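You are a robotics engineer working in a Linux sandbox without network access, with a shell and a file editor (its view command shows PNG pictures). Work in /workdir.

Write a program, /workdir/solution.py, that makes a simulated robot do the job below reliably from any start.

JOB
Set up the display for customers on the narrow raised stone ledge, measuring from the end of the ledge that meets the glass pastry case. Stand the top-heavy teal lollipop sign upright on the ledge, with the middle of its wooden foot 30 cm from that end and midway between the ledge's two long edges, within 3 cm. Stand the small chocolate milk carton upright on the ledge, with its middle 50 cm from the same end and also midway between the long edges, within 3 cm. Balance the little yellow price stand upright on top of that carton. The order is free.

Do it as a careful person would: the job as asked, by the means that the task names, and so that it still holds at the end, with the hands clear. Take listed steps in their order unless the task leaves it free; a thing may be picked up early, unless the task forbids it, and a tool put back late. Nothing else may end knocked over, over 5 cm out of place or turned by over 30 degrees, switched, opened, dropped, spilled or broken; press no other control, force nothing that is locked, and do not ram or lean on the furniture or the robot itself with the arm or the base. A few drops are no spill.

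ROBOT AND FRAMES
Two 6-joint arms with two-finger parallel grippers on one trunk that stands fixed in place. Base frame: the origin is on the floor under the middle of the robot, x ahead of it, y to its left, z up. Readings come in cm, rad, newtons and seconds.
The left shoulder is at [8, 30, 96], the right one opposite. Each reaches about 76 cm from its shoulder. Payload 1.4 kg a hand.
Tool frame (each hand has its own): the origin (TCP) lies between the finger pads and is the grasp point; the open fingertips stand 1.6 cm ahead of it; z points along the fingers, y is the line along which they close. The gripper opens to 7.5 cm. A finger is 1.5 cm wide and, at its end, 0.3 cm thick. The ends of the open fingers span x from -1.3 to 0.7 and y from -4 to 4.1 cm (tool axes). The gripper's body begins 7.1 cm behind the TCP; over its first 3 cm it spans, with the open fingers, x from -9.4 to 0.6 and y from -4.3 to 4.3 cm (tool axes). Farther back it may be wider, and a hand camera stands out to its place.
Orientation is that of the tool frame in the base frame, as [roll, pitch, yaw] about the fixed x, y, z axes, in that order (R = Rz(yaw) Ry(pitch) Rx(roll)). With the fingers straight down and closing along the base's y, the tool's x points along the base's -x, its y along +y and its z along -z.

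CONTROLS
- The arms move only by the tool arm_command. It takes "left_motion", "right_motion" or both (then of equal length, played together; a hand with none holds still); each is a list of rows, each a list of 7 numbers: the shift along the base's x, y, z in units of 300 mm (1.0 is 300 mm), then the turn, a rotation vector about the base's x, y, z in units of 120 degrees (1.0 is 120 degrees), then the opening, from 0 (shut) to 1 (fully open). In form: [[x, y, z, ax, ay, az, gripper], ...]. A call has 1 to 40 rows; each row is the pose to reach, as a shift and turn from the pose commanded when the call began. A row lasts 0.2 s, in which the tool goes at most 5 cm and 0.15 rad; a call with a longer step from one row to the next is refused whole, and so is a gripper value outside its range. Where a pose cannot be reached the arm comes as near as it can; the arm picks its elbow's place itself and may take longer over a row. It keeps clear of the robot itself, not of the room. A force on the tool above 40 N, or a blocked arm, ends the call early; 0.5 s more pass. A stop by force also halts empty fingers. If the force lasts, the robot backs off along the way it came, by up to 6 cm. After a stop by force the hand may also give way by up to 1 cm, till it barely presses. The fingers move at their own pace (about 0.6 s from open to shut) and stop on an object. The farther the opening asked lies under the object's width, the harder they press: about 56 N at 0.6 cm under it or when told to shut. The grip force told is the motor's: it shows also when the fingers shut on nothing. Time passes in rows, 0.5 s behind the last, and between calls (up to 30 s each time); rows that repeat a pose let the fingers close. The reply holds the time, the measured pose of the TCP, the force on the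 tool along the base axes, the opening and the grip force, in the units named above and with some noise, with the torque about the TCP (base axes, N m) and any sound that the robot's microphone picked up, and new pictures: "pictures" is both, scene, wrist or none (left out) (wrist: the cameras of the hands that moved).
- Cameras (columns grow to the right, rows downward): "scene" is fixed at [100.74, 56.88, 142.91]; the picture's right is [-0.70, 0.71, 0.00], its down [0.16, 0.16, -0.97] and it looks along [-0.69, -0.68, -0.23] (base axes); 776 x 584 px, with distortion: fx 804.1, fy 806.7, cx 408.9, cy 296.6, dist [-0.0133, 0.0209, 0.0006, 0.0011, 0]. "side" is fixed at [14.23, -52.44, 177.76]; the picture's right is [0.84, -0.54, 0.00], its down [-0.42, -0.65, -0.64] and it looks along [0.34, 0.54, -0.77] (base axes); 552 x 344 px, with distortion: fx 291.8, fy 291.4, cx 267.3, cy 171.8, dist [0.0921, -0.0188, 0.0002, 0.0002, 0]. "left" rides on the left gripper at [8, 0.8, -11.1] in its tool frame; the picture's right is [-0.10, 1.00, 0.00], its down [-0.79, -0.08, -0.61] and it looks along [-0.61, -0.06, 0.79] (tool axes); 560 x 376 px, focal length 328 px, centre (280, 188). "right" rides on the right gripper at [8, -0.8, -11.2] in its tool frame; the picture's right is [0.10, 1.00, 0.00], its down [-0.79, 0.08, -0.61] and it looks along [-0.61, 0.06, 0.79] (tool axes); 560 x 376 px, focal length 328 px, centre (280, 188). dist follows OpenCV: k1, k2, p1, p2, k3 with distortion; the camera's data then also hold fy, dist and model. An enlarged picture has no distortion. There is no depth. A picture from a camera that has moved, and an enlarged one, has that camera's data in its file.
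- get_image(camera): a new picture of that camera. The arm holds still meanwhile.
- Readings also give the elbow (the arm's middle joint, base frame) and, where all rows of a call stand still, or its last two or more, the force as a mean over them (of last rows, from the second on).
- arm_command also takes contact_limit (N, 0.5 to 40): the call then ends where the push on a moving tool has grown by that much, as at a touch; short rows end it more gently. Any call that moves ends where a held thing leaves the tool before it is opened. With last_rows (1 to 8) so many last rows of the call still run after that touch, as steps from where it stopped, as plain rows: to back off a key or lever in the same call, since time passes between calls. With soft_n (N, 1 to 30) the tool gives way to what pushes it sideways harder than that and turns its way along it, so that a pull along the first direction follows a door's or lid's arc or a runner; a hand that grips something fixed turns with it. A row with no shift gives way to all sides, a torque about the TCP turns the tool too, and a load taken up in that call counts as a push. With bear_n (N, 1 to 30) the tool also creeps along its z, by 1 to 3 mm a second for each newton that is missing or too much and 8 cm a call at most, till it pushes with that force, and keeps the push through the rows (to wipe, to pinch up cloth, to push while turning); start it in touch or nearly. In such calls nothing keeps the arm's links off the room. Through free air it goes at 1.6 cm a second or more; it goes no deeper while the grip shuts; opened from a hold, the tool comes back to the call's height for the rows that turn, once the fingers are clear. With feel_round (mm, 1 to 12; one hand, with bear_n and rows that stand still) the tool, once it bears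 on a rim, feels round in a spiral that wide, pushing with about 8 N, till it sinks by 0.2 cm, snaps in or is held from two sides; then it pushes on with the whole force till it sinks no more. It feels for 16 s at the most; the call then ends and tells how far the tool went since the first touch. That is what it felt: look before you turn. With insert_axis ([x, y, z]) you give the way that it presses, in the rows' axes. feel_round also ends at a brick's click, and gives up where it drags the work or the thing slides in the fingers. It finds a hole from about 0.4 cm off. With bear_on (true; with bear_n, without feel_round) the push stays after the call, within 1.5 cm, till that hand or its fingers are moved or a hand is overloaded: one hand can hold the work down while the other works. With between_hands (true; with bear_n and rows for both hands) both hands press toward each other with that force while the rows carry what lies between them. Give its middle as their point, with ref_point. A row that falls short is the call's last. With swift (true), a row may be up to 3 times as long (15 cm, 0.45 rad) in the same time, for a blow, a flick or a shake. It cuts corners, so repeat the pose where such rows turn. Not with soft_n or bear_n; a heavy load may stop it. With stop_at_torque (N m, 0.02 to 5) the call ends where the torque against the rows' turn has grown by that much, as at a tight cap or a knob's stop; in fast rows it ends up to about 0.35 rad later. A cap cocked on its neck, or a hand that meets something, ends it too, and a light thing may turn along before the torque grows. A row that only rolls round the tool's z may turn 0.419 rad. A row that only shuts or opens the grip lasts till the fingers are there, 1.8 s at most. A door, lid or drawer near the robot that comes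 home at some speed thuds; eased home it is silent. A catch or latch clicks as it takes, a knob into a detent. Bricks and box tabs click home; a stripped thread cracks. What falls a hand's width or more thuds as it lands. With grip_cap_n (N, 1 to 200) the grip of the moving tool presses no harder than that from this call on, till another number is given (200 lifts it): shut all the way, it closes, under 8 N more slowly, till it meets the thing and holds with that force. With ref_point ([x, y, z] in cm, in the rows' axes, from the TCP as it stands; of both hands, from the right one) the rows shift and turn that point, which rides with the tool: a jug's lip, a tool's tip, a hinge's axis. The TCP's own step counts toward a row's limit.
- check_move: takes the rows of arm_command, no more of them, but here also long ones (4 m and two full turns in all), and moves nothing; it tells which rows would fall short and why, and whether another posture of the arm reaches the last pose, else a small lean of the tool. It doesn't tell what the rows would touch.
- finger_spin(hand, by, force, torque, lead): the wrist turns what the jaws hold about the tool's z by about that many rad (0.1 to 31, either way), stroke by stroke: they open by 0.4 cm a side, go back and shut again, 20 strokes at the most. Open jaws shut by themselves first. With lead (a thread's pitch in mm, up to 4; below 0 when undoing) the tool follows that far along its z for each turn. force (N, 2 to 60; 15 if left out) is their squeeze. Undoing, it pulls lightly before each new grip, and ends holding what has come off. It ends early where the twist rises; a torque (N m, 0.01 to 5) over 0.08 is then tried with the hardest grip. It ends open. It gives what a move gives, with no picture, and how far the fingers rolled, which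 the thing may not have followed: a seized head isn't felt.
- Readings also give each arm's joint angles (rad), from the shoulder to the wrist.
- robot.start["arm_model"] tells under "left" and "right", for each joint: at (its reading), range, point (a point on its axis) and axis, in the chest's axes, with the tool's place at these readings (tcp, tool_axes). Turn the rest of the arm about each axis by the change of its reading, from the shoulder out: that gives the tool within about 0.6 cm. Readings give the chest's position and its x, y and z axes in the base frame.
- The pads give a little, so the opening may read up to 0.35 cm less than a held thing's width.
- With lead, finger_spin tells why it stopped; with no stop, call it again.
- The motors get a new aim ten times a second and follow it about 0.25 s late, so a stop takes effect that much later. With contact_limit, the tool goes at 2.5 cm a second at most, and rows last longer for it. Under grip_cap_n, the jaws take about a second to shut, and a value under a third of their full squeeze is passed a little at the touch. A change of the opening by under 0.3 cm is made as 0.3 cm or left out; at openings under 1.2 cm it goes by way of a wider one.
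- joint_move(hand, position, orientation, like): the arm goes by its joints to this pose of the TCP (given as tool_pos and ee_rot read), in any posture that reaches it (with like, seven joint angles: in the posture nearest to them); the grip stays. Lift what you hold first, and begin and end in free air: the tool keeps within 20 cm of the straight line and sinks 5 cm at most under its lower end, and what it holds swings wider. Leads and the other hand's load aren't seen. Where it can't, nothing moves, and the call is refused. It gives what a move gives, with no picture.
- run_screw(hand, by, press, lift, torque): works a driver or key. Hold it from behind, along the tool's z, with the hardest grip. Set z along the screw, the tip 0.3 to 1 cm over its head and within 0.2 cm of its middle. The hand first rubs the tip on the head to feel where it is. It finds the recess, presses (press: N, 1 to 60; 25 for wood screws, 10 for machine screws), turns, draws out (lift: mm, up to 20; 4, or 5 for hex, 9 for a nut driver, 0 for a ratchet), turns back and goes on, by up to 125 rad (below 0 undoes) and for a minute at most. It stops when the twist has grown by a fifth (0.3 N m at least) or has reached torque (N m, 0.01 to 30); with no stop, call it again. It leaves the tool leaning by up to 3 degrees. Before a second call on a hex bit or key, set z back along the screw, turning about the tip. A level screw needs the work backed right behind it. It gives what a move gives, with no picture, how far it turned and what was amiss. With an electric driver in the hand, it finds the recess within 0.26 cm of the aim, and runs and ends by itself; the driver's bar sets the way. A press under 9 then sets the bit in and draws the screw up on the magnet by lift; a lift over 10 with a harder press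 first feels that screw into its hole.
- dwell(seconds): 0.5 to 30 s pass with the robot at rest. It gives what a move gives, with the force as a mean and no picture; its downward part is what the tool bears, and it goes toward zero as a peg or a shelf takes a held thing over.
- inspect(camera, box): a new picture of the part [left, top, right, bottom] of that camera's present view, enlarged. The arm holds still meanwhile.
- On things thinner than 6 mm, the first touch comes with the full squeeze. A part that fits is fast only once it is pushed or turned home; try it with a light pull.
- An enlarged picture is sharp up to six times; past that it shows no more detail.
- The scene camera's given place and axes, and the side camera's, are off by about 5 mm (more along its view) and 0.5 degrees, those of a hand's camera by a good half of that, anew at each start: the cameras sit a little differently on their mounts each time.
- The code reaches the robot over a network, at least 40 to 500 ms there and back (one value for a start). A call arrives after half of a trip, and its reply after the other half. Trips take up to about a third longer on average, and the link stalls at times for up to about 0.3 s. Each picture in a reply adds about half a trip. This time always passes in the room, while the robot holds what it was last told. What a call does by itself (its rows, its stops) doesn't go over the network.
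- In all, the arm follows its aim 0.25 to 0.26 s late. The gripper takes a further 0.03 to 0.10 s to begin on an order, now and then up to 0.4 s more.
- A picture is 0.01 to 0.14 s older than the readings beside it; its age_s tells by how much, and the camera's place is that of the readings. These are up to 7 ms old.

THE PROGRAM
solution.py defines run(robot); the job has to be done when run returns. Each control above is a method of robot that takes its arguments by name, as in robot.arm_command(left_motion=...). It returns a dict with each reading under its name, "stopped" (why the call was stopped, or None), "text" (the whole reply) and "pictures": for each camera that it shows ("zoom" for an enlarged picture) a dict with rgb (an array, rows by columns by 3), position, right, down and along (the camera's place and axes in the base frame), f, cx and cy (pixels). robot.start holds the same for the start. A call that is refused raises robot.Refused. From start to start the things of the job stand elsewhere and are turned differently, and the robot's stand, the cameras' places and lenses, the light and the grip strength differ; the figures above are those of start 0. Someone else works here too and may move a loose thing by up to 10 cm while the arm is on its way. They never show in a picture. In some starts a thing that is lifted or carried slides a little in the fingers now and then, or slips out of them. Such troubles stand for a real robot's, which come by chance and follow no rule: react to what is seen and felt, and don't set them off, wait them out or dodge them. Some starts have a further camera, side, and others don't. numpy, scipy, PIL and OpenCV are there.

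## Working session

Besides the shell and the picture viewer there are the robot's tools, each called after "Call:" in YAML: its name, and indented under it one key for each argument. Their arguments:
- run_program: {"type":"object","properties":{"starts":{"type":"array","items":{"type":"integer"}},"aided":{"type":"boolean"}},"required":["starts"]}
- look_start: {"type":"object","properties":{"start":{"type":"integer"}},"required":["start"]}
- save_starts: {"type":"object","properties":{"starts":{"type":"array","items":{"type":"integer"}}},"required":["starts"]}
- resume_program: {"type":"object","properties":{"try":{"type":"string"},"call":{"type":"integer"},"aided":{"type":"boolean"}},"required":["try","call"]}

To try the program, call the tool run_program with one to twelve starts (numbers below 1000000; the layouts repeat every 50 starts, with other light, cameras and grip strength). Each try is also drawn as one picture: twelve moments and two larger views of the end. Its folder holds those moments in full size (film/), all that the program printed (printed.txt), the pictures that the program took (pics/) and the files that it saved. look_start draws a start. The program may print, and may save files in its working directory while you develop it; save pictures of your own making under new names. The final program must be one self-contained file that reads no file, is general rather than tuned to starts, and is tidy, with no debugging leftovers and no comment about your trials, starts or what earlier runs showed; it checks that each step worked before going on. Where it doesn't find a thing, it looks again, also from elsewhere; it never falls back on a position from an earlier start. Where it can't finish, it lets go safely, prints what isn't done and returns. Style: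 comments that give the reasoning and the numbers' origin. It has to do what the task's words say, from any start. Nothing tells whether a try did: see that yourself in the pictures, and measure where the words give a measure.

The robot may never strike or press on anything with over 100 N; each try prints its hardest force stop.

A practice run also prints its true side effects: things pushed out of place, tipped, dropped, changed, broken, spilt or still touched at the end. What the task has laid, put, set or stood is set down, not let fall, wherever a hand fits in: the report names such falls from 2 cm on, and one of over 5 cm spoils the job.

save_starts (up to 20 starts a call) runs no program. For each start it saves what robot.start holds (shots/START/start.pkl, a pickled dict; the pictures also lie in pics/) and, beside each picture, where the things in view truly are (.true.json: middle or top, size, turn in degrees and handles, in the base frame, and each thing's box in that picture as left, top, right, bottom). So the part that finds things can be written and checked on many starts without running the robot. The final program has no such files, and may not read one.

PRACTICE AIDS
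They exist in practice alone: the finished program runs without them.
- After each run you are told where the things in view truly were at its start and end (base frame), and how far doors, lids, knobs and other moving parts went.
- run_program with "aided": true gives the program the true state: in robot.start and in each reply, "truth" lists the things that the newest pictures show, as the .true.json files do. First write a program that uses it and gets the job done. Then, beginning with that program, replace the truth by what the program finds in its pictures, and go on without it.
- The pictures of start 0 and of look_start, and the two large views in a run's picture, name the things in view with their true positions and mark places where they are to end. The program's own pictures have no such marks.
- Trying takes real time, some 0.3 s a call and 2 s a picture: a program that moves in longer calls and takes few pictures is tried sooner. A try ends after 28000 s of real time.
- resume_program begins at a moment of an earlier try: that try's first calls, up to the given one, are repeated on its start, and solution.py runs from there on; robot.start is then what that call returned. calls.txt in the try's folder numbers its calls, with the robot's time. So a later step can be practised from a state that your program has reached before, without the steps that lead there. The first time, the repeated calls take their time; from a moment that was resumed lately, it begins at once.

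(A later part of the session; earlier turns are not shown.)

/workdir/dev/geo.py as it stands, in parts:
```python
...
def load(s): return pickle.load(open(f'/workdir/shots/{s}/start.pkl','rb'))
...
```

Call:
run_program:
  starts: [100,101,102,103]
  aided: true

```text
start 100: the program ran to its end; ended at 379 s after 206 calls; force stops 0; side effects: none; picture: runs/011_start100/film.png
truly, at the start (base frame, cm): lollipop sign middle [50.0, -18.2, 116.9], turned -90.0 degrees; customers' ledge top [51.2, 36.2, 104.5], turned -90.0 degrees; chocolate milk carton middle [51.3, 14.8, 108.7], turned 113.0 degrees; price stand middle [51.1, 0.5, 106.1], turned 92.0 degrees; tumbler middle [65.0, 21.0, 94.6], turned -90.0 degrees; espresso cup middle [70.5, 31.0, 92.8], turned 10.0 degrees; steel milk jug middle [65.5, 9.5, 95.5], turned 0.0 degrees
truly, at the end (base frame, cm): lollipop sign middle [51.7, -28.7, 117.0], turned -90.0 degrees; customers' ledge top [51.2, 36.2, 104.5], turned -90.0 degrees; chocolate milk carton middle [51.3, -9.5, 108.7], turned 140.0 degrees; price stand middle [51.2, -10.1, 114.6], turned 140.0 degrees
The sign, the carton and the price stand are in place.

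start 101: the program ran to its end; ended at 249 s after 154 calls; force stops 0; side effects: none; picture: runs/011_start101/film.png
truly, at the start (base frame, cm): lollipop sign middle [60.9, -0.3, 116.9], turned -90.0 degrees; customers' ledge top [56.2, 46.2, 104.5], turned -90.0 degrees; chocolate milk carton middle [55.9, 22.6, 108.7], turned 8.0 degrees; price stand middle [58.8, 17.2, 106.1], turned 21.0 degrees; tumbler middle [70.0, 31.0, 94.6], turned -90.0 degrees; steel milk jug middle [70.5, 19.5, 95.5], turned 0.0 degrees; sugar pourer middle [68.5, 8.5, 96.7], turned -90.0 degrees
truly, at the end (base frame, cm): lollipop sign middle [56.2, -18.2, 116.9], turned -92.0 degrees; customers' ledge top [56.2, 46.2, 104.5], turned -90.0 degrees; chocolate milk carton middle [56.5, 1.9, 108.7], turned 0.0 degrees; price stand middle [56.3, 2.7, 114.6], turned -1.0 degrees
While moving the carton: the left arm stopped in row 3 (left hand): the held thing left the tool; the commanded pose is now the measured one.
The sign, the carton and the price stand are in place.

start 102: the program ran to its end; ended at 384 s after 242 calls; force stops 0; side effects: none; picture: runs/011_start102/film.png
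truly, at the start (base frame, cm): lollipop sign middle [50.1, -20.0, 116.9], turned -90.0 degrees; customers' ledge top [51.2, 36.2, 104.5], turned -90.0 degrees; chocolate milk carton middle [47.0, 18.7, 108.7], turned 38.0 degrees; price stand middle [50.2, -0.2, 106.1], turned 179.0 degrees; sandwich press plug middle [57.3, 43.0, 97.5], turned 90.0 degrees; tumbler middle [65.0, 21.0, 94.6], turned -90.0 degrees; steel milk jug middle [65.5, 9.5, 95.5], turned 0.0 degrees
truly, at the end (base frame, cm): lollipop sign middle [51.3, -28.1, 117.0], turned -90.0 degrees; customers' ledge top [51.2, 36.2, 104.5], turned -90.0 degrees; chocolate milk carton middle [51.5, -8.7, 108.7], turned 70.0 degrees; price stand middle [52.1, -9.0, 114.6], turned -180.0 degrees; sandwich press plug middle [57.3, 43.0, 97.5], turned 90.0 degrees
Looking again: the carton is not where it was.
The sign, the carton and the price stand are in place.

start 103: the program ran to its end; ended at 244 s after 177 calls; force stops 0; side effects: none; picture: runs/011_start103/film.png
truly, at the start (base frame, cm): lollipop sign middle [48.4, -9.9, 116.9], turned -90.0 degrees; chocolate milk carton middle [43.7, 10.0, 108.7], turned -127.0 degrees; price stand middle [45.5, 2.6, 106.1], turned -175.0 degrees; tumbler middle [60.0, 26.0, 94.6], turned -90.0 degrees; steel milk jug middle [60.5, 14.5, 95.5], turned 0.0 degrees; sugar pourer middle [58.5, 3.5, 96.7], turned -90.0 degrees
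truly, at the end (base frame, cm): lollipop sign middle [46.9, -23.5, 116.9], turned -90.0 degrees; chocolate milk carton middle [46.3, -3.4, 108.7], turned -163.0 degrees; price stand middle [46.3, -4.0, 114.6], turned -170.0 degrees; tumbler middle [60.0, 26.0, 94.6], turned -90.0 degrees; steel milk jug middle [60.5, 14.5, 95.5], turned 0.0 degrees
The sign, the carton and the price stand are in place.
```

```bash
cd /workdir/runs; for d in 011_*; do echo "== $d"; cat $d/dev.txt; done
```

```text
== 011_start100
survey 4 (0.5,-0.2) (0.2,-0.1,0.0)-0 (-0.2,0.3,0.0)-1 (0.9,0.3,0.0)-1
  look#4-4 ca l (0.4,0.4,0.0)2 off (0.8,0.0,-0.1)  [51.3,14.8,108.7] y113 t0
  look#5-6 st l (1.1,0.6,0.0)1 off (0.9,0.0,-0.3)  [51.1,0.5,106.1] y92 t0
  look#7-7 si r (0.6,0.0,0.0)-0 off (0.8,0.0,-0.4)  [50.0,-18.2,116.9] y-90 t0
sign r c0.1 w1.0 az-0>-0 dip11 up2.5 t42
  pre#8 (-0.5,-0.2,0.7) [50.0,-18.2,116.9] y-90 t0
  grip 0.83 41.8 True
  held#9 w0.83 [50.2,-18.0,120.0] y-90 t1 (0.1,-0.3,0.5)0 SLID (-0.4,-0.1,0.8) tilt 2 lead (-0.2,-0.1,1.7) 
  held#10 w0.83 [51.5,-28.8,118.8] y-90 t3 (-0.1,-0.1,0.5)0  lead (0.1,-0.1,1.8) 
  down 1.39 1.15 0.86 0.61 0.57 0.53 0.56 True 0.83 lead (0.2,-0.1,0.8) (-0.2,-1.0,-0.1)
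  look#11-11 si r (0.6,-0.0,-0.0)0 off (0.7,0.0,-0.3)  [51.7,-28.7,117.0] y-90 t0
  look#12-13 st l (1.1,0.5,0.0)1 off (1.0,0.0,-0.2)  [51.1,0.5,106.1] y92 t0
stand* l c7.0 w0.2 az-57>-40 dip37 up2.5 t118
  pre#14 (-0.0,0.2,-0.0) [51.1,0.5,106.1] y92 t0
  grip 0.16 9.5 True
  held#15 w0.16 [51.5,0.1,109.0] y123 t1 (0.7,1.0,-0.2)0  lead (0.2,-0.2,-1.0) 
  held#16 w0.16 [52.1,-0.1,107.7] y139 t1 (0.3,1.1,-0.2)0  lead (-0.1,-0.0,0.1) 
  down 1.51 1.27 0.86 0.62 0.29 0.28 0.29 0.29 True 0.16 lead (-0.1,0.1,-0.5) (0.3,0.4,-0.3)
  look#17-18 st l (0.7,0.8,0.0)-0 off (1.0,0.0,-0.1)  [51.8,-0.1,106.1] y140 t0
  look#19-19 ca l (0.9,0.4,0.0)6 off (1.0,0.0,0.2) noedge [51.3,14.8,108.7] y113 t0
carton l c1.0 w4.0 az-61>-40 dip31 up5.2 t190
  pre#20 (0.0,-0.2,-0.0) [51.3,14.8,108.7] y113 t0
  grip 4.06 10.2 True
  held#21 w4.0 [48.7,15.0,111.6] y119 t3 (0.9,0.1,0.1)1 SLID (0.3,-0.3,-2.3) tilt 3 lead (-0.1,-0.3,2.0) 
  held#22 w4.0 [47.8,-6.4,113.2] y136 t3 (1.0,0.6,0.7)1  lead (-0.0,-3.1,2.0) 
  down 0.72 0.7 0.66 1.22 True 4.0 lead (2.4,-5.3,0.8) (-2.5,-1.4,4.1)
    #23 carton look: carton (-2.2,4.0,0.3) (0.6,0.4,0.3)1
  look#23-24 ca l (0.6,0.3,0.0)1 off (0.8,0.0,0.0)  [48.9,-5.4,108.7] y138 t0
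  look#25-26 st l (1.0,0.9,0.0)-1 off (0.8,0.0,0.0)  [51.8,-0.1,106.1] y140 t0
  look#27-27 ca l (0.6,0.4,0.0)0 off (0.8,0.0,0.0)  [48.9,-5.4,108.7] y138 t0
carton l c0.1 w4.0 az-42>-40 dip24 up2.5 t251
  pre#28 (0.2,0.1,0.1) [48.9,-5.4,108.7] y138 t0
  grip 4.0 11.3 True
  held#29 w4.0 [48.8,-5.4,111.3] y138 t1 (0.6,0.5,-0.2)0  lead (0.6,-0.4,1.0) 
  held#30 w4.0 [51.4,-9.5,111.4] y139 t0 (0.5,0.3,-0.2)0  lead (0.4,-0.3,1.1) 
  down 1.72 1.35 0.93 0.73 0.42 0.37 0.41 0.37 True 4.0 lead (0.1,-0.2,1.8) (-2.2,-2.8,-0.6)
  look#31-31 ca l (0.6,0.3,0.0)-0 off (0.8,0.0,-0.0)  [51.3,-9.5,108.7] y140 t0
  look#32-33 st l (0.8,1.1,0.0)-0 off (0.8,0.0,-0.2)  [51.8,-0.1,106.1] y140 t0
stand l c0.9 w0.2 az-30>-40 dip14 up11.0 t306
  pre#34 (2.0,0.0,0.2) [51.8,-0.1,106.1] y140 t0
  grip 0.16 9.4 True
  held#35 w0.16 [51.9,0.2,117.2] y149 t0 (0.7,0.9,-0.1)1  lead (0.0,-0.2,0.0) 
  held#36 w0.16 [51.4,-9.8,117.3] y141 t1 (0.7,0.8,-0.1)-0  lead (-0.1,-0.4,-0.2) 
  down 1.93 1.44 1.0 0.66 0.43 0.18 0.13 0.1 0.08 True 0.16 lead (-0.4,-0.1,0.6) (0.2,-0.2,-0.2)
    #40 stand look: stand (-1.9,1.8,0.4) (0.1,1.7,0.0)-0
  look#37-42 st l (0.8,1.3,0.0)-1 off (0.8,0.0,-0.1) noedge [51.2,-10.1,114.6] y140 t0
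  look#43-43 ca l (0.7,0.4,0.0)2 off (1.1,0.0,-0.1)  [51.3,-9.5,108.7] y140 t0
  look#44-44 si r (0.6,-0.1,-0.0)0 off (0.7,0.0,-0.3)  [51.7,-28.7,117.0] y-90 t0
clock 378.9 cpu 61
== 011_start101
survey 4 (0.4,0.4) (-0.7,-0.4,0.0)1 (-1.8,0.3,0.0)8 (-7.0,1.4,0.0)-12
  look#4-4 ca l (0.3,-0.5,0.0)1 off (1.7,0.0,-0.3)  [55.9,22.6,108.7] y8 t0
    #5 stand look: stand (7.2,-2.2,0.2) (0.2,-0.8,0.2)1
  look#5-8 st l (0.8,-1.3,0.0)1 off (1.5,0.0,0.1)  [58.8,17.2,106.1] y21 t0
  look#9-9 si l (0.2,-0.4,0.0)0 off (1.5,0.0,-0.5) noedge [60.9,-0.3,116.9] y-90 t0
  look#10-10 si r (0.7,0.4,0.0)-0 off (-0.3,0.0,0.0)  [60.9,-0.3,116.9] y-90 t0
sign r c5.0 w1.0 az-0>-0 dip17 up2.5 t44
  pre#11 (-0.7,-0.4,0.5) [60.9,-0.3,116.9] y-90 t0
  grip 0.8 41.2 True
  held#12 w0.8 [61.1,0.8,118.4] y-90 t2 (0.1,-0.5,0.6)-1 SLID (-0.6,0.1,0.8) tilt 2 lead (-0.3,0.0,2.5) 
  held#13 w0.8 [56.3,-18.2,119.2] y-91 t2 (0.1,0.2,0.4)-0  lead (-0.2,-0.2,2.4) 
  down 1.28 0.95 0.75 0.51 0.48 0.46 0.46 True 0.74 lead (-0.3,-0.1,2.0) (1.2,-2.5,-0.3)
  look#14-14 si r (0.5,0.1,0.0)-0 off (-0.3,0.0,0.2)  [56.2,-18.2,116.9] y-92 t0
  look#15-16 st l (0.7,-1.1,0.0)1 off (1.6,0.0,-0.2)  [58.8,17.2,106.1] y21 t0
  look#17-17 ca l (0.3,-0.3,0.0)0 off (1.7,0.0,-0.4)  [55.9,22.6,108.7] y8 t0
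carton l c0.1 w4.0 az8>0 dip24 up5.2 t95
  pre#18 (-0.0,-0.1,-0.1) [55.9,22.6,108.7] y8 t0
  grip 4.0 11.6 True
    #19 carton look: carton (0.0,0.8,-9.1) (0.6,-0.0,-0.5)-1
  look#19-20 ca l (0.4,-0.4,0.0)0 off (1.9,0.0,-0.2)  [56.4,22.9,108.7] y12 t0
  look#21-22 st l (0.5,-0.9,0.0)1 off (1.8,0.0,-0.2)  [58.8,17.2,106.1] y21 t0
  look#23-23 ca l (0.4,-0.3,0.0)0 off (2.0,0.0,-0.1)  [56.4,22.9,108.7] y12 t0
carton l c0.1 w4.0 az12>0 dip24 up5.2 t134
  pre#24 (0.2,0.2,0.1) [56.4,22.9,108.7] y12 t0
  grip 4.0 11.3 True
  held#25 w4.0 [56.4,23.1,113.4] y12 t1 (0.3,-0.3,0.3)1  lead (-0.1,0.1,1.9) 
  held#26 w4.0 [56.4,2.0,114.1] y-1 t1 (0.3,-0.2,0.4)1  lead (-0.2,-0.1,1.3) 
  down 1.74 1.21 0.97 0.62 0.58 0.56 0.55 True 4.0 lead (-0.4,0.1,2.1) (-1.3,-2.1,0.2)
  look#27-27 ca l (0.3,0.1,0.0)0 off (1.8,0.0,-0.4)  [56.5,1.9,108.7] y0 t0
  look#28-29 st l (0.7,-0.9,0.0)1 off (1.8,0.0,-0.2)  [58.8,17.2,106.1] y21 t0
stand l c0.9 w0.2 az12>0 dip14 up11.0 t190
  pre#30 (1.8,-0.7,0.2) [58.8,17.2,106.1] y21 t0
  grip 0.16 9.4 True
  held#31 w0.16 [58.8,17.1,117.0] y11 t0 (0.6,-0.7,0.2)1  lead (-0.1,-0.1,-0.3) 
  held#32 w0.16 [56.4,2.8,116.7] y0 t1 (0.4,-0.8,0.3)0  lead (-0.1,-0.1,-0.2) 
  down 1.84 1.51 1.15 0.74 0.49 0.47 0.53 0.46 True 0.16 lead (-0.4,0.1,0.3) (0.1,-0.2,0.3)
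  look#33-34 st l (0.4,-0.4,0.0)0 off (1.8,0.0,-0.5) noedge [56.3,2.7,114.6] y-1 t0
  look#35-35 ca l (0.4,-0.2,0.0)-0 off (1.6,0.0,-0.4)  [56.5,1.9,108.7] y0 t0
  look#36-36 si r (0.5,0.3,0.0)0 off (-0.2,0.0,0.1)  [56.2,-18.2,116.9] y-92 t0
clock 249.2 cpu 21
== 011_start102
survey 4 (-0.3,0.4) (-0.2,0.5,0.0)3 (-0.2,0.7,0.0)4 (0.5,1.2,0.0)0
  look#4-4 ca l (-0.3,0.3,0.0)-1 off (-0.1,0.0,0.4)  [47.0,18.7,108.7] y38 t0
  look#5-6 st l (-0.2,0.7,0.0)-0 off (-0.1,0.0,0.2)  [50.2,-0.2,106.1] y179 t0
  look#7-7 si r (-0.2,0.1,0.0)0 off (0.2,0.0,0.0)  [50.1,-20.0,116.9] y-90 t0
sign r c0.1 w1.0 az0>0 dip11 up2.5 t38
  pre#8 (-0.4,-0.3,0.2) [50.1,-20.0,116.9] y-90 t0
  grip 0.93 38.6 True
  held#9 w0.93 [50.3,-19.5,120.1] y-90 t0 (-0.2,-0.4,-0.4)-0  lead (0.0,-0.2,1.1) 
  held#10 w0.93 [51.3,-28.4,119.6] y-90 t2 (-0.5,-0.0,-0.4)-0  lead (0.0,-0.0,1.3) 
  down 1.49 1.16 0.98 0.68 0.52 0.08 -0.2 -0.45 -0.44 -0.42 -0.41 True 0.93 lead (0.1,-0.0,0.4) (0.1,-1.2,-0.2)
  look#11-11 si r (-0.2,-0.1,-0.0)0 off (0.2,0.0,0.1)  [51.3,-28.1,117.0] y-90 t0
  look#12-13 st r (-0.3,0.4,0.0)-0 off (0.2,0.0,-0.4)  [50.2,-0.2,106.1] y179 t0
  look#14-14 ca r (-0.3,-0.3,0.0)-0 off (-0.1,0.0,-0.5)  [47.0,18.7,108.7] y38 t0
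carton r c0.1 w4.0 az38>40 dip17 up5.2 t93
  pre#15 (-0.1,-0.2,-0.0) [47.0,18.7,108.7] y38 t0
  grip 3.99 10.9 True
  held#16 w3.99 [46.9,19.0,108.8] y38 t1 (-0.3,-1.0,0.0)-1 SLID (-0.1,-0.1,-2.8) tilt 1 lead (-0.4,-0.0,3.4) 
  held#17 w3.99 [46.7,18.6,112.2] y38 t1 (-0.2,-0.7,-0.1)-1  lead (4.5,-26.5,5.2) 
  down 1.78 1.59 1.15 0.76 0.3 -0.06 -0.32 -0.55 -0.59 -0.59 -0.59 True 3.99 lead (4.6,-26.8,5.9) (1.4,-4.6,2.7)
    #18 carton look: carton None None
    #19 carton look: carton None None
    #20 carton look: carton None None
    #21 carton look: carton (-3.5,18.4,0.5) (-1.1,-5.4,0.6)-29
survey 4 (-0.3,0.4) (-0.6,-0.0,-0.0)1 (-0.2,0.5,0.0)3 (-0.3,0.9,0.0)1
  look#26-26 ca l (-0.2,0.1,0.0)-0 off (-0.1,0.0,0.3)  [48.6,15.5,108.7] y71 t0
  look#27-28 st l (-0.7,0.7,0.0)-0 off (0.0,0.0,-0.1)  [54.5,-8.4,106.1] y-139 t0
  look#29-29 si r (-0.2,-0.1,-0.0)0 off (0.2,0.0,0.0)  [51.3,-28.1,117.0] y-90 t0
  look#30-31 st r (-0.9,0.1,0.0)-0 off (0.1,0.0,-0.2)  [54.5,-8.4,106.1] y-139 t0
stand* r c3.0 w0.2 az21>-20 dip20 up2.5 t211
  pre#32 (-0.1,-0.3,-0.0) [54.5,-8.4,106.1] y-139 t0
  grip 0.16 9.6 True
  held#33 w0.16 [54.2,-8.1,109.3] y-158 t1 (-0.5,-0.2,-0.3)-1  lead (-0.1,-0.0,0.4) 
  held#34 w0.16 [51.1,-17.5,108.9] y161 t0 (-0.3,0.1,-0.5)-1  lead (0.0,0.0,0.7) 
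  down 1.61 1.26 0.94 0.65 0.23 -0.25 -0.45 -0.54 -0.59 -0.58 True 0.16 lead (-0.1,-0.1,-0.5) (-0.3,1.5,-0.1)
  look#35-36 st r (-0.1,0.2,0.0)1 off (0.1,0.0,-0.2)  [51.5,-17.2,106.1] y160 t0
  look#37-38 st l (-0.1,0.6,0.0)0 off (0.0,0.0,-0.1) noedge [51.5,-17.2,106.1] y160 t0
  look#39-39 ca l (-0.1,0.2,0.0)0 off (-0.3,0.0,0.5)  [48.6,15.5,108.7] y71 t0
carton l c1.6 w6.0 az-19>-20 dip24 up2.5 t272
  pre#40 (0.4,-0.0,0.1) [48.6,15.5,108.7] y71 t0
  grip 6.0 11.4 True
  held#41 w6.0 [48.7,15.8,111.6] y71 t1 (-0.1,-0.1,-0.1)-0  lead (0.6,-0.1,1.3) 
  held#42 w6.0 [51.5,-8.1,110.8] y70 t3 (-0.4,-0.0,0.2)-1  lead (0.5,-0.2,1.5) 
  down 1.57 1.16 0.49 0.33 0.24 0.28 0.24 True 6.0 lead (0.4,0.1,1.6) (-1.2,-1.5,0.4)
  look#43-43 ca l (0.5,0.2,0.0)-3 off (0.5,0.0,0.1)  [51.5,-8.7,108.7] y70 t0
  look#44-44 si r (-0.2,-0.1,-0.0)0 off (0.2,0.0,0.1)  [51.3,-28.1,117.0] y-90 t0
  look#45-45 ca r (-0.3,-0.6,0.0)-1 off (-0.0,0.0,-0.3)  [51.5,-8.7,108.7] y70 t0
  look#46-47 st r (-0.1,0.3,0.0)1 off (0.1,0.0,-0.3)  [51.5,-17.2,106.1] y160 t0
stand r c4.2 w0.2 az1>0 dip14 up11.0 t335
  pre#48 (-0.1,0.2,-0.1) [51.5,-17.2,106.1] y160 t0
  grip 0.16 9.4 True
  held#49 w0.16 [51.8,-16.8,117.2] y-178 t0 (-0.4,-0.1,-0.3)-1  lead (-0.1,-0.0,0.4) 
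  held#50 w0.16 [51.7,-9.5,117.2] y-179 t0 (-0.5,0.0,-0.3)-1  lead (-0.1,0.1,0.6) 
  down 1.15 0.8 0.31 -0.1 -0.2 -0.16 -0.19 True 0.16 lead (-0.4,-0.1,0.2) (0.1,-0.0,-0.3)
  look#51-52 st r (-0.1,0.2,0.0)0 off (0.4,0.0,-0.2)  [52.1,-9.0,114.6] y-180 t0
  look#53-53 ca r (-0.3,-0.3,0.0)-1 off (0.2,0.0,-0.3)  [51.5,-8.7,108.7] y70 t0
  look#54-54 si r (-0.2,0.0,-0.0)0 off (0.3,0.0,0.1)  [51.3,-28.1,117.0] y-90 t0
clock 383.5 cpu 36
== 011_start103
survey 4 (-0.2,-0.1) (-0.3,0.2,0.0)-1 (-0.7,0.5,0.0)-0 (-0.8,1.1,0.0)1
  look#4-4 ca l (-0.3,0.5,0.0)-2 off (0.5,0.0,-0.2)  [43.7,10.0,108.7] y-127 t0
  look#5-6 st r (-0.3,0.2,0.0)1 off (1.1,0.0,-0.7)  [45.5,2.6,106.1] y-175 t0
  look#7-7 si r (0.0,-0.6,0.0)-0 off (0.8,0.0,-0.6)  [48.4,-9.9,116.9] y-90 t0
sign r c0.1 w1.0 az-0>-0 dip11 up2.5 t34
  pre#8 (-0.9,0.2,-0.3) [48.4,-9.9,116.9] y-90 t0
  grip 0.93 37.4 True
  held#9 w0.93 [48.3,-10.2,119.7] y-90 t0 (0.5,-0.3,0.3)-1 SLID (0.4,0.1,0.6) tilt 6 lead (-0.0,0.1,1.3) 
  held#10 w0.93 [46.6,-23.9,119.7] y-91 t6 (-1.6,-0.0,0.2)0 SLID (-1.0,-0.2,-0.1) tilt 2 lead (0.1,0.1,0.8) 
  held#11 w0.93 [47.7,-23.6,118.6] y-91 t8 (-2.1,-0.4,0.2)1  lead (0.4,0.2,1.5) 
  down 1.55 1.35 1.02 0.61 0.51 0.46 0.47 True 0.93 lead (0.2,0.1,0.9) (-0.0,-1.7,0.3)
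  look#12-12 si r (-0.1,-0.5,0.0)0 off (0.9,0.0,-0.4)  [46.9,-23.5,116.9] y-90 t0
  look#13-13 ca r (-0.3,-0.6,0.0)-1 off (1.0,0.0,-0.8)  [43.7,10.0,108.7] y-127 t0
  look#14-15 st r (-0.3,-0.1,0.0)0 off (0.9,0.0,-0.8)  [45.5,2.6,106.1] y-175 t0
carton* r c0.2 w4.0 az52>10 dip31 up2.5 t90
  pre#16 (0.1,0.1,-0.2) [43.7,10.0,108.7] y-127 t0
  grip 4.0 11.5 True
  held#17 w4.0 [43.8,10.1,112.0] y-127 t0 (-0.3,-0.7,-0.7)-1  lead (0.4,0.6,1.2) 
  held#18 w4.0 [43.9,10.5,111.9] y-168 t2 (-0.3,-0.7,-0.5)-1  lead (0.2,0.1,1.0) 
  down 1.59 1.2 0.82 0.52 0.16 -0.21 -0.35 -0.37 -0.38 True 4.0 lead (0.5,0.1,1.7) (2.7,-1.6,-0.1)
  look#19-19 ca r (-0.2,-0.4,0.0)8 off (0.7,0.0,-0.6)  [43.8,10.1,108.7] y-170 t0
  look#20-21 st r (-0.3,-0.0,0.0)0 off (1.0,0.0,-0.8)  [45.5,2.6,106.1] y-175 t0
  look#22-22 ca r (-0.2,-0.2,0.0)8 off (0.8,0.0,-0.6)  [43.8,10.1,108.7] y-170 t0
carton r c0.0 w4.0 az18>20 dip31 up5.2 t145
  pre#23 (-0.4,-0.1,0.0) [43.8,10.1,108.7] y-170 t0
  grip 4.11 11.2 True
  held#24 w4.11 [43.5,10.1,114.7] y-166 t1 (0.1,-0.5,-0.1)4  lead (0.2,0.5,0.9) 
  held#25 w4.11 [46.0,-3.2,113.8] y-165 t2 (-0.3,-0.5,-0.5)4  lead (0.3,0.2,1.5) 
  down 1.28 0.91 0.6 0.27 -0.12 -0.41 -0.58 -0.61 -0.63 -0.63 True 4.11 lead (0.3,0.2,1.1) (0.5,-1.5,-0.2)
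  look#26-26 ca r (-0.2,-0.7,0.0)1 off (0.8,0.0,-0.7)  [46.3,-3.4,108.7] y-163 t0
  look#27-28 st r (-0.3,0.1,0.0)1 off (0.9,0.0,-0.8)  [45.5,2.6,106.1] y-175 t0
stand r c1.8 w0.2 az-4>10 dip14 up11.0 t195
  pre#29 (-0.7,-0.1,-0.3) [45.5,2.6,106.1] y-175 t0
  grip 0.11 55.8 True
  held#30 w0.11 [45.3,2.6,117.0] y176 t1 (-0.0,-0.0,-0.2)-0  lead (-0.1,-0.0,0.5) 
  held#31 w0.11 [46.2,-3.8,116.7] y-170 t2 (-0.1,-0.1,-0.2)-1  lead (-0.2,-0.2,1.1) 
  down 1.63 1.2 0.8 0.51 0.29 -0.06 -0.2 -0.18 -0.18 True 0.11 lead (-0.3,-0.3,0.7) (0.5,-0.4,0.1)
  look#32-33 st r (-0.1,-0.2,0.0)1 off (0.9,0.0,-0.5)  [46.3,-4.0,114.6] y-170 t0
  look#34-34 ca r (-0.1,-0.4,0.0)-0 off (0.8,0.0,-0.6)  [46.3,-3.4,108.7] y-163 t0
  look#35-35 si r (-0.1,-0.5,0.0)-0 off (0.9,0.0,-0.6)  [46.9,-23.5,116.9] y-90 t0
clock 244.1 cpu 32
```

```bash
cd /workdir; python3 - <<'EOF'
import pickle
L=pickle.load(open('runs/011_start102/log.pkl','rb'))
for e in L[15:18]: print(e['tag'],e['clock'],e['read_place'],e['joints'].round(2))
EOF
awk '$2>105 && $2<135' runs/011_start102/calls.txt | tr '\n' ';'
cat > solution.py <<'EOF'
import numpy as np
def run(robot):
    print(robot.start.get('text','')[:900])
    rows=[[0,0,z/30,0,0,0,0] for z in (1.4,2.8)]+[[4.3*s/30,-27*s/30,2.8/30,0,0,0,0] for s in np.linspace(0,1,20)[1:]]
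    print(robot.check_move(right_motion=rows)['text'][:900])
    r=robot.arm_command(right_motion=rows); print(r['stopped'],r['text'][:1200])
EOF
```

```text
carton pre 96.9 [ 41.57  14.95 114.95] [0.98 0.35 1.27 0.23 1.87 0.13]
carton held 112.2 [ 46.81  19.26 115.11] [0.94 0.74 0.64 0.49 1.83 0.12]
carton held 113.8 [ 46.54  18.9  118.43] [0.94 0.86 0.29 0.69 1.83 0.12]
67 105.3 s arm_command;68 108.2 s arm_command;69 110.8 s arm_command;70 112.2 s arm_command;71 112.4 s get_image;72 113.8 s arm_command;73 114.0 s get_image;74 123.0 s arm_command;75 124.7 s arm_command;76 125.8 s arm_command;77 126.8 s arm_command;78 127.7 s arm_command;79 128.8 s arm_command;80 129.9 s arm_command;81 131.0 s arm_command;82 132.2 s arm_command;83 133.3 s arm_command;84 134.4 s arm_command;
```

```bash
cd /workdir/dev; cat build.sh; wc -l src/*; cat src/10_base.py src/20_see.py
```

```text
#!/bin/sh
# build.sh [dev]
cd /workdir/dev/src
cat 10_base.py 20_see.py 25_find.py 30_plan.py 40_hand.py 50_job.py > /workdir/solution.py
[ "$1" = dev ] && cat 95_dev.py >> /workdir/solution.py
python3 -m py_compile /workdir/solution.py && wc -l /workdir/solution.py
  215 src/10_base.py
  144 src/20_see.py
  289 src/25_find.py
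  260 src/30_plan.py
  152 src/40_hand.py
  267 src/50_job.py
   90 src/90_aided.py
   90 src/95_dev.py
 1507 total
from contextlib import suppress
from itertools import product

import cv2
import numpy as np
from scipy.spatial.transform import Rotation

# ----------------------------------------------------------------------------
# Measures (cm). Sizes of the things and the counter were measured on enlarged
# pictures; where anything stands is always taken from the cameras.
# ----------------------------------------------------------------------------
GOAL_FROM_END = {"sign": 30.0, "carton": 50.0}      # from the job's words
LEDGE_WIDTH, LEDGE_THICK = 14.0, 2.5
LEDGE_HEIGHT = 104.5     # over the floor
FRONT_SETBACK = 8.3      # the orange front lies so far behind the ledge's near edge
END_OVERHANG = 0.4       # and the stone ends so far beyond the orange front
CARTON_HEIGHT = 8.5
FULL_OPENING = 7.5

# Boxes (low corner, high corner) in a thing's own frame: origin in the middle
# of its foot, x along its long side, z up.
PARTS = {
    "sign": [((-4.0, -3.2, 0.0), (4.0, 3.2, 0.6)),          # foot plate
             ((-1.8, -1.75, 0.6), (1.8, 1.75, 2.9)),        # block
             ((-0.5, -0.5, 2.9), (0.5, 0.5, 11.3)),         # round post
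             ((-6.2, -0.5, 11.3), (6.2, 0.15, 24.9))],      # board, teal towards -y
    "carton": [((-3.0, -2.0, 0.0), (3.0, 2.0, CARTON_HEIGHT))],
    "stand": [((-3.4, -0.6, 0.0), (3.4, 0.6, 3.2))],
}
UP = np.array([0.0, 0.0, 1.0])


def turn(vector):
    """Rotation matrices of rotation vectors, for any leading shape."""
    vector = np.asarray(vector, float)
    matrices = Rotation.from_rotvec(vector.reshape(-1, 3)).as_matrix()
    return matrices.reshape(vector.shape[:-1] + (3, 3))


def turn_vector(matrix):
    vectors = Rotation.from_matrix(matrix.reshape(-1, 3, 3)).as_rotvec()
    return vectors.reshape(matrix.shape[:-2] + (3,))


def spin(yaw):
    return turn(np.multiply.outer(yaw, UP))


def flip(matrix):
    return np.swapaxes(matrix, -1, -2)


def apply(matrix, vector):
    return np.einsum("...ij,...j->...i", matrix, vector)


def unit(vectors):
    return vectors / np.linalg.norm(vectors, axis=-1, keepdims=True)


def wrap(angle, period=2 * np.pi):
    return (angle + period / 2) % period - period / 2


def tool_axes(heading, dip):
    """Fingers pointing along `heading`, `dip` below level, and closing level."""
    level = np.array([[0.0, 0, 1], [0, 1, 0], [-1, 0, 0]])
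    return spin(heading) @ turn(np.multiply.outer(dip, [0.0, 1, 0])) @ level


class Thing:
    """A thing's kind, the place of its foot's middle and its axes."""

    def __init__(self, kind, place, axes):
        self.kind, self.place, self.axes = kind, np.array(place, float), axes

    @property
    def yaw(self):
        return np.arctan2(self.axes[1, 0], self.axes[0, 0])

    def carried(self, first, second):
        """The thing after a tool that holds it has gone from one pose to another."""
        twist = second[1] @ first[1].T
        return Thing(self.kind, second[0] + twist @ (self.place - first[0]), twist @ self.axes)

    def boxes(self):
        """(centre, axes, half size) of each part."""
        return [(self.place + self.axes @ np.add(low, high) / 2, self.axes, np.subtract(high, low) / 2)
                for low, high in PARTS[self.kind]]


class Ledge:
    """The ledge runs along y: x of its near edge, y of its end, z of its top."""

    def __init__(self, near, end, top):
        self.near, self.end, self.top = near, end, top

    def spot(self, from_end):
        return np.array([self.near + LEDGE_WIDTH / 2, self.end + from_end, self.top])

    def boxes(self):
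        near, end, top = self.near, self.end, self.top
        spans = [((near, end, top - LEDGE_THICK), (near + LEDGE_WIDTH, end + 200, top)),
                 ((near + FRONT_SETBACK, end, 0), (near + 80, end + 200, top - 1)),    # counter and crockery
                 ((near + LEDGE_WIDTH + 4, end, 0), (near + 80, end + 200, top + 25)),  # till and machines
                 ((near - 2, end - 100, 0), (near + 80, end, top + 35))]                # pastry case
        return [(np.add(low, high) / 2, np.eye(3), np.subtract(high, low) / 2) for low, high in spans]


def all_boxes(things):
    return [box for thing in things for box in thing.boxes()]


def clearance(centres, radii, boxes):
    """Smallest gap between spheres (..., n, 3) and boxes, for each leading index."""
    gap = np.full(centres.shape[:-2], 99.0)
    for centre, axes, half in boxes:
        beyond = np.abs((centres - centre) @ axes) - half
        distance = np.linalg.norm(np.maximum(beyond, 0), axis=-1) + np.minimum(beyond.max(-1), 0)
        gap = np.minimum(gap, (distance - radii).min(-1))
    return gap


def chain(start, end, count):
    return np.linspace(np.array(start, float), np.array(end, float), count)


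def hand_spheres(opening):
    """The hand as spheres (x, y, z, radius) in the tool frame, from its data sheet and pictures."""
    rows = [chain((-1.5, 0, -11.3, 0.8), (7.5, 0, -12, 0.8), 7),        # camera rod
            chain((8.75, -0.9, -12.2, 1.85), (8.75, 0.9, -12.2, 1.85), 2),   # camera, on either side
            chain((-4.4, 0, -10, 3.2), (-4.4, 0, -17, 3.4), 3)]         # grip and roll motors
    for x in np.linspace(-8.2, -0.6, 4):                                # finger rails
        rows.append(chain((x, -3.4, -7.9, 1.6), (x, 3.4, -7.9, 1.6), 4))
    for side in (-1, 1):
        def finger(x, z, radius, out=0.0):
            return x, side * (opening / 2 + radius + out), z, radius
        rows += [chain(finger(0.4, 1.3, 0.3), finger(0.0, -5.6, 0.6), 9),       # lower edge
                 chain(finger(-1.0, 1.3, 0.3), finger(-3.6, -2.4, 0.6), 6),     # upper edge
                 chain(finger(-3.6, -2.4, 0.6), finger(-8.7, -5.9, 0.8), 6),
                 chain(finger(-0.5, -1.5, 0.5), finger(-0.4, -5.7, 1.0, 0.9), 5),   # outer rib
                 chain(finger(-0.4, -5.9, 1.0, 0.9), finger(-8.6, -6.0, 0.9, 0.9), 6)]
    return np.vstack(rows)


class Arm:
    """Kinematics of one arm, for many postures at once."""

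    JOINTS = [0, 1, 3, 4, 5, 6]     # the third of the seven readings is no joint
    # Kept from each joint's limits (rad). At the elbow, 0.4 leaves 1 cm of reach for corrections.
    RESERVE = np.array([0.1, 0.1, 0.4, 0.06, 0.15, 0.05])

    def __init__(self, model, chest):
        self.zero = np.array(model["at"])[self.JOINTS]
        self.limits = np.array(model["range"])[self.JOINTS]
        self.points = np.array(model["point"])[self.JOINTS] + chest
        self.axes = np.array(model["axis"])[self.JOINTS]
        self.axes /= np.linalg.norm(self.axes, axis=1, keepdims=True)
        self.tcp = np.array(model["tcp"]) + chest
        self.tool = Rotation.from_matrix(np.array(model["tool_axes"]).T).as_matrix()
        self.bias = np.zeros(6)     # how far each joint truly stands beyond its reading
        self.side = np.sign(self.points[0, 1])
        self.other = np.array([10, -32 * self.side, 118]), np.eye(3), np.array([17, 7, 22])     # the other arm, parked
        self.park = np.array([24, 32 * self.side, 114.0]), tool_axes(0, np.radians(46))

    def forward(self, joints):
        """Tool place and axes, and each joint's point and axis."""
        axes, shift, points, directions = np.eye(3), np.zeros(joints.shape[:-1] + (3,)), [], []
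        for i in range(6):
            point = apply(axes, self.points[i]) + shift
            axes = axes @ turn(np.multiply.outer(joints[..., i] + self.bias[i] - self.zero[i], self.axes[i]))
            shift = point - apply(axes, self.points[i])
            points.append(point)
            directions.append(apply(axes, self.axes[i]))
        return apply(axes, self.tcp) + shift, axes @ self.tool, np.stack(points, -2), np.stack(directions, -2)

    def jacobian(self, joints):
        place, axes, points, directions = self.forward(joints)
        return place, axes, flip(np.concatenate([np.cross(directions, place[..., None, :] - points), directions], -1))

    def error(self, joints):
        """Shift and turn that take the tool from where it is read to where it truly is."""
        (place, axes), (read_place, read_axes) = (self.forward(angles)[:2] for angles in (joints, joints - self.bias))
        return place - read_place, axes @ flip(read_axes)

    def inverse(self, place, axes, reserve=1.0):
        """Elbow-up joint angles for tool poses, and whether each pose is reached."""
        place = np.asarray(place, float)
        joints = np.broadcast_to([0, 0.3, 1.2, 0.3, np.pi / 2, 0], place.shape[:-1] + (6,)).copy()
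        wrist = place - apply(axes, [4.4, 0, 16.7]) - self.points[0]
        joints[..., 0] = np.arctan2(wrist[..., 1], wrist[..., 0]) * self.axes[0, 2]
        weight = np.array([1, 1, 1, 20, 20, 20.0])      # a radian counts as 20 cm
        low, high = self.limits[:, 0] + reserve * self.RESERVE, self.limits[:, 1] - reserve * self.RESERVE
        for _ in range(16):
            now, now_axes, jac = self.jacobian(joints)
            error = np.concatenate([place - now, turn_vector(axes @ flip(now_axes))], -1) * weight
            jac = jac * weight[:, None]
            step = np.linalg.solve(flip(jac) @ jac + 0.3 * np.eye(6), flip(jac) @ error[..., None])[..., 0]
            step *= np.minimum(1, 0.5 / (np.abs(step).max(-1, keepdims=True) + 1e-9))
            joints = np.clip(joints + step, low, high)
        return joints, np.linalg.norm(error, axis=-1) < 0.05

    def slack(self, joints):
        """How far the tightest joint is from its reserve (rad)."""
        return (np.minimum(joints - self.limits[:, 0], self.limits[:, 1] - joints) - self.RESERVE).min(-1)

    def spheres(self, joints, extra):
        """Centres and radii of forearm, wrist and the tool-frame spheres `extra`."""
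        place, axes, points, _ = self.forward(joints)
        elbow, pitch, motor = points[..., 2, :], points[..., 3, :], points[..., 4, :]
        wrist = place - apply(axes, [4.4, 0, 16.7])
        links = [elbow + (pitch - elbow) * share for share in np.linspace(0, 1, 6)]
        links += [(pitch + wrist) / 2, motor, wrist + 1.7 * (motor - wrist)]
        hand = place[..., None, :] + extra[:, :3] @ flip(axes)
        return np.concatenate([np.stack(links, -2), hand], -2), np.r_[np.full(len(links), 4.3), extra[:, 3]]


# ----------------------------------------------------------------------------
# Pictures
# ----------------------------------------------------------------------------
# In the plane of log(red/green) and log(blue/green), with the granite as the
# origin, each material keeps its direction; gloss only draws it towards the
# origin. Per colour: that direction and the half width of its window (degrees),
# and the distances from the origin over which its score rises from 0 to 1.
COLOURS = {"teal": (174, 24, 0.10, 0.35), "green": (-135, 34, 0.08, 0.30), "card": (-86, 14, 0.12, 0.40),
           "ochre": (-68, 13, 0.18, 0.45), "wood": (-50, 18, 0.22, 0.50), "orange": (-62, 16, 0.55, 0.95)}
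FAR = 999.0


def ramp(values, low, high):
    return np.clip((values - low) / (high - low), 0, 1)


def sample(image, pixels):
    """Values of a float picture at pixels of any leading shape; zero outside."""
    flat = pixels.reshape(-1, 2)
    padded = np.zeros(((len(flat) // 1024 + 1) * 1024, 2), np.float32)     # remap wants a modest 2-d grid
    padded[:len(flat)] = np.clip(flat, -9, 9999)
    values = cv2.remap(image, padded.reshape(-1, 1024, 2), None, cv2.INTER_LINEAR)
    return values.reshape((-1,) + image.shape[2:])[:len(flat)].reshape(pixels.shape[:-1] + image.shape[2:])


def corners(box):
    centre, axes, half = box
    return centre + (np.array(list(product((-1, 1), repeat=3))) * half) @ axes.T


def hand_outline(opening):
    """Convex pieces of the hand that its own camera sees, in the tool frame."""
    pieces = [np.array(list(product((0.6, -9.4), (-4.3, 4.3), (-6.2, -7.5))))]
    finger = np.array([[0.7, 0, 1.6], [0.7, 0.3, 1.6], [-1.3, 0, 1.6], [-1.3, 0.3, 1.6], [0.6, 0, -7.2],
                       [0.6, 2.3, -5.0], [0.6, 2.8, -6.3], [0.6, 2.6, -7.4], [-9.4, 0, -5.8], [-9.4, 2.6, -6.2]])
    return pieces + [(finger + [0, opening / 2, 0]) * [1, side, 1] for side in (-1, 1)]


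def camera_axes(picture):
    return Rotation.from_matrix(np.column_stack([picture[key] for key in ("right", "down", "along")])).as_matrix()


class View:
    """A hand camera's picture, with the camera's place and axes (columns: right, down, along)."""

    def __init__(self, picture, place, axes):
        self.rgb = np.ascontiguousarray(picture["rgb"], dtype=np.uint8)
        self.focal, self.centre = picture["f"], np.array([picture["cx"], picture["cy"]]) - 0.5
        self.place, self.axes = place, axes
        smooth = cv2.GaussianBlur(self.rgb.astype(np.float32), (0, 0), 0.9) + 4     # + 4 calms the darkest pixels
        self.light = cv2.GaussianBlur((self.rgb / np.float32(255)) ** 2, (0, 0), 0.7)      # edges blur evenly in this scale
        self.tint = np.log(smooth[..., ::2] / smooth[..., 1:2])
        self.depth = np.full(self.rgb.shape[:2], FAR, np.float32)      # how far each pixel's sight is free

    def white(self):
        """The granite's tint: the commonest one among the bright, pale pixels."""
        tints = self.tint[self.light[..., 1] > np.median(self.light[..., 1])]
        white = np.zeros(2)
        for radius in (0.3, 0.15, 0.08):
            near = np.linalg.norm(tints - white, axis=1) < radius
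            white = np.median(tints[near], axis=0) if near.any() else white
        return white

    def classify(self, white):
        red, blue = np.moveaxis(self.tint - np.float32(white), -1, 0)
        hue, strength = np.degrees(np.arctan2(blue, red)), np.hypot(red, blue)
        self.scores = {name: ramp(np.abs(wrap(hue - middle, 360)), width, 0.4 * width) * ramp(strength, pale, full)
                       for name, (middle, width, pale, full) in COLOURS.items()}

    def local(self, points):
        return (points - self.place) @ self.axes

    def project(self, points):
        local = self.local(points)
        return self.focal * local[..., :2] / np.maximum(local[..., 2:], 1.0) + self.centre

    def cover(self, depth, points, distance=0.0):
        """Mark in `depth` that the convex hull of `points` hides what lies beyond `distance`."""
        if self.local(points)[:, 2].max() > 1:
            mask = np.zeros(depth.shape, np.uint8)
            hull = cv2.convexHull(np.round(self.project(points)).astype(np.int32))
            cv2.fillConvexPoly(mask, hull, 1)
            cv2.polylines(mask, [hull], True, 1, int(self.focal / 50))      # 0.6 degrees of margin
            depth[(mask > 0) & (depth > distance)] = distance

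    def sight(self, ledge, others):
        """The free sight that the own hand, the ledge's front and other things leave."""
        depth = self.depth.copy()
        if self.place[2] < ledge.top + 1:
            ahead = self.place[1] + np.linspace(-40, 40, 81)
            front = np.array(list(product([ledge.near], ahead, (ledge.top, ledge.top - 20))))
            front = front[self.local(front)[:, 2] > 1]
            if len(front):
                self.cover(depth, front)
        for box in all_boxes(others):
            self.cover(depth, corners(box), self.local(box[0])[2] + 1.5)
        return depth

    def sees(self, depth, points):
        distance = self.local(points)[..., 2]
        return (distance > 2) & (sample(depth, self.project(points)) > np.minimum(distance, 200))


def straight_edges(view):
    """For each long straight edge: the normal of the plane of sight through it, its middle ray and its error (rad)."""
    grey = cv2.cvtColor(view.rgb, cv2.COLOR_RGB2GRAY)
    warmth = np.clip(128 + 70 * (view.tint[..., 0] - view.tint[..., 1]), 0, 255).astype(np.uint8)
    found = [cv2.createLineSegmentDetector().detect(image)[0] for image in (grey, warmth)]
    ends = np.concatenate([lines.reshape(-1, 2, 2) for lines in found if lines is not None] + [np.zeros((1, 2, 2))])
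    length = np.linalg.norm(ends[:, 1] - ends[:, 0], axis=1)
    along = ends[:, :1] + (ends[:, 1:] - ends[:, :1]) * np.linspace(0.1, 0.9, 5)[:, None]
    keep = (length > 18) & (sample(view.depth, along).min(1) > FAR - 1)
    rays = np.dstack([(ends[keep] - view.centre) / view.focal, np.ones((keep.sum(), 2))]) @ view.axes.T
    return unit(np.cross(rays[:, 0], rays[:, 1])), unit(rays.mean(1)), 0.002 + 0.25 / length[keep]


def level_by_edges(view, spread):
    """The small turn of the camera, and its covariance, that lines the room's edges up with x, y and z.

    The counter, tiles and shelves are square to the robot. `spread` is the covariance expected beforehand.
    """
    normals, middles, sigma = straight_edges(view)
    weight = np.linalg.inv(spread)

    def misfit(correction):
        turned, ahead = normals @ flip(turn(correction)), middles @ flip(turn(correction))
        return turned, turned / np.sqrt(np.maximum(1 - ahead ** 2, 0.1))

    # The edges vote among random turns; the winner is polished by robust least squares.
    seeds = np.random.default_rng(0).multivariate_normal(np.zeros(3), 1.5 * spread, 1500)
    off = np.abs(misfit(seeds)[1]).min(-1)
    votes = (np.minimum(0.012 / sigma, 3) * np.exp(-0.5 * (off / np.hypot(sigma, 0.012)) ** 2)).sum(1)
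    correction = seeds[np.argmax(votes - 0.5 * np.einsum("ni,ij,nj->n", seeds, weight, seeds))]
    for slack in (0.012, 0.008, 0.004, 0.002, 0, 0):
        turned, off = misfit(correction)
        rows, axis = np.arange(len(off)), np.abs(off).argmin(1)
        width = np.hypot(sigma, slack)
        trust = 1 / (1 + (off[rows, axis] / width / 2) ** 2) ** 2 / width ** 2
        jac = np.cross(turned, np.eye(3)[axis])
        normal = (jac.T * trust) @ jac + weight
        correction = correction - np.linalg.solve(normal, (jac.T * trust) @ turned[rows, axis] + weight @ correction)
    return correction, np.linalg.inv(normal)
```

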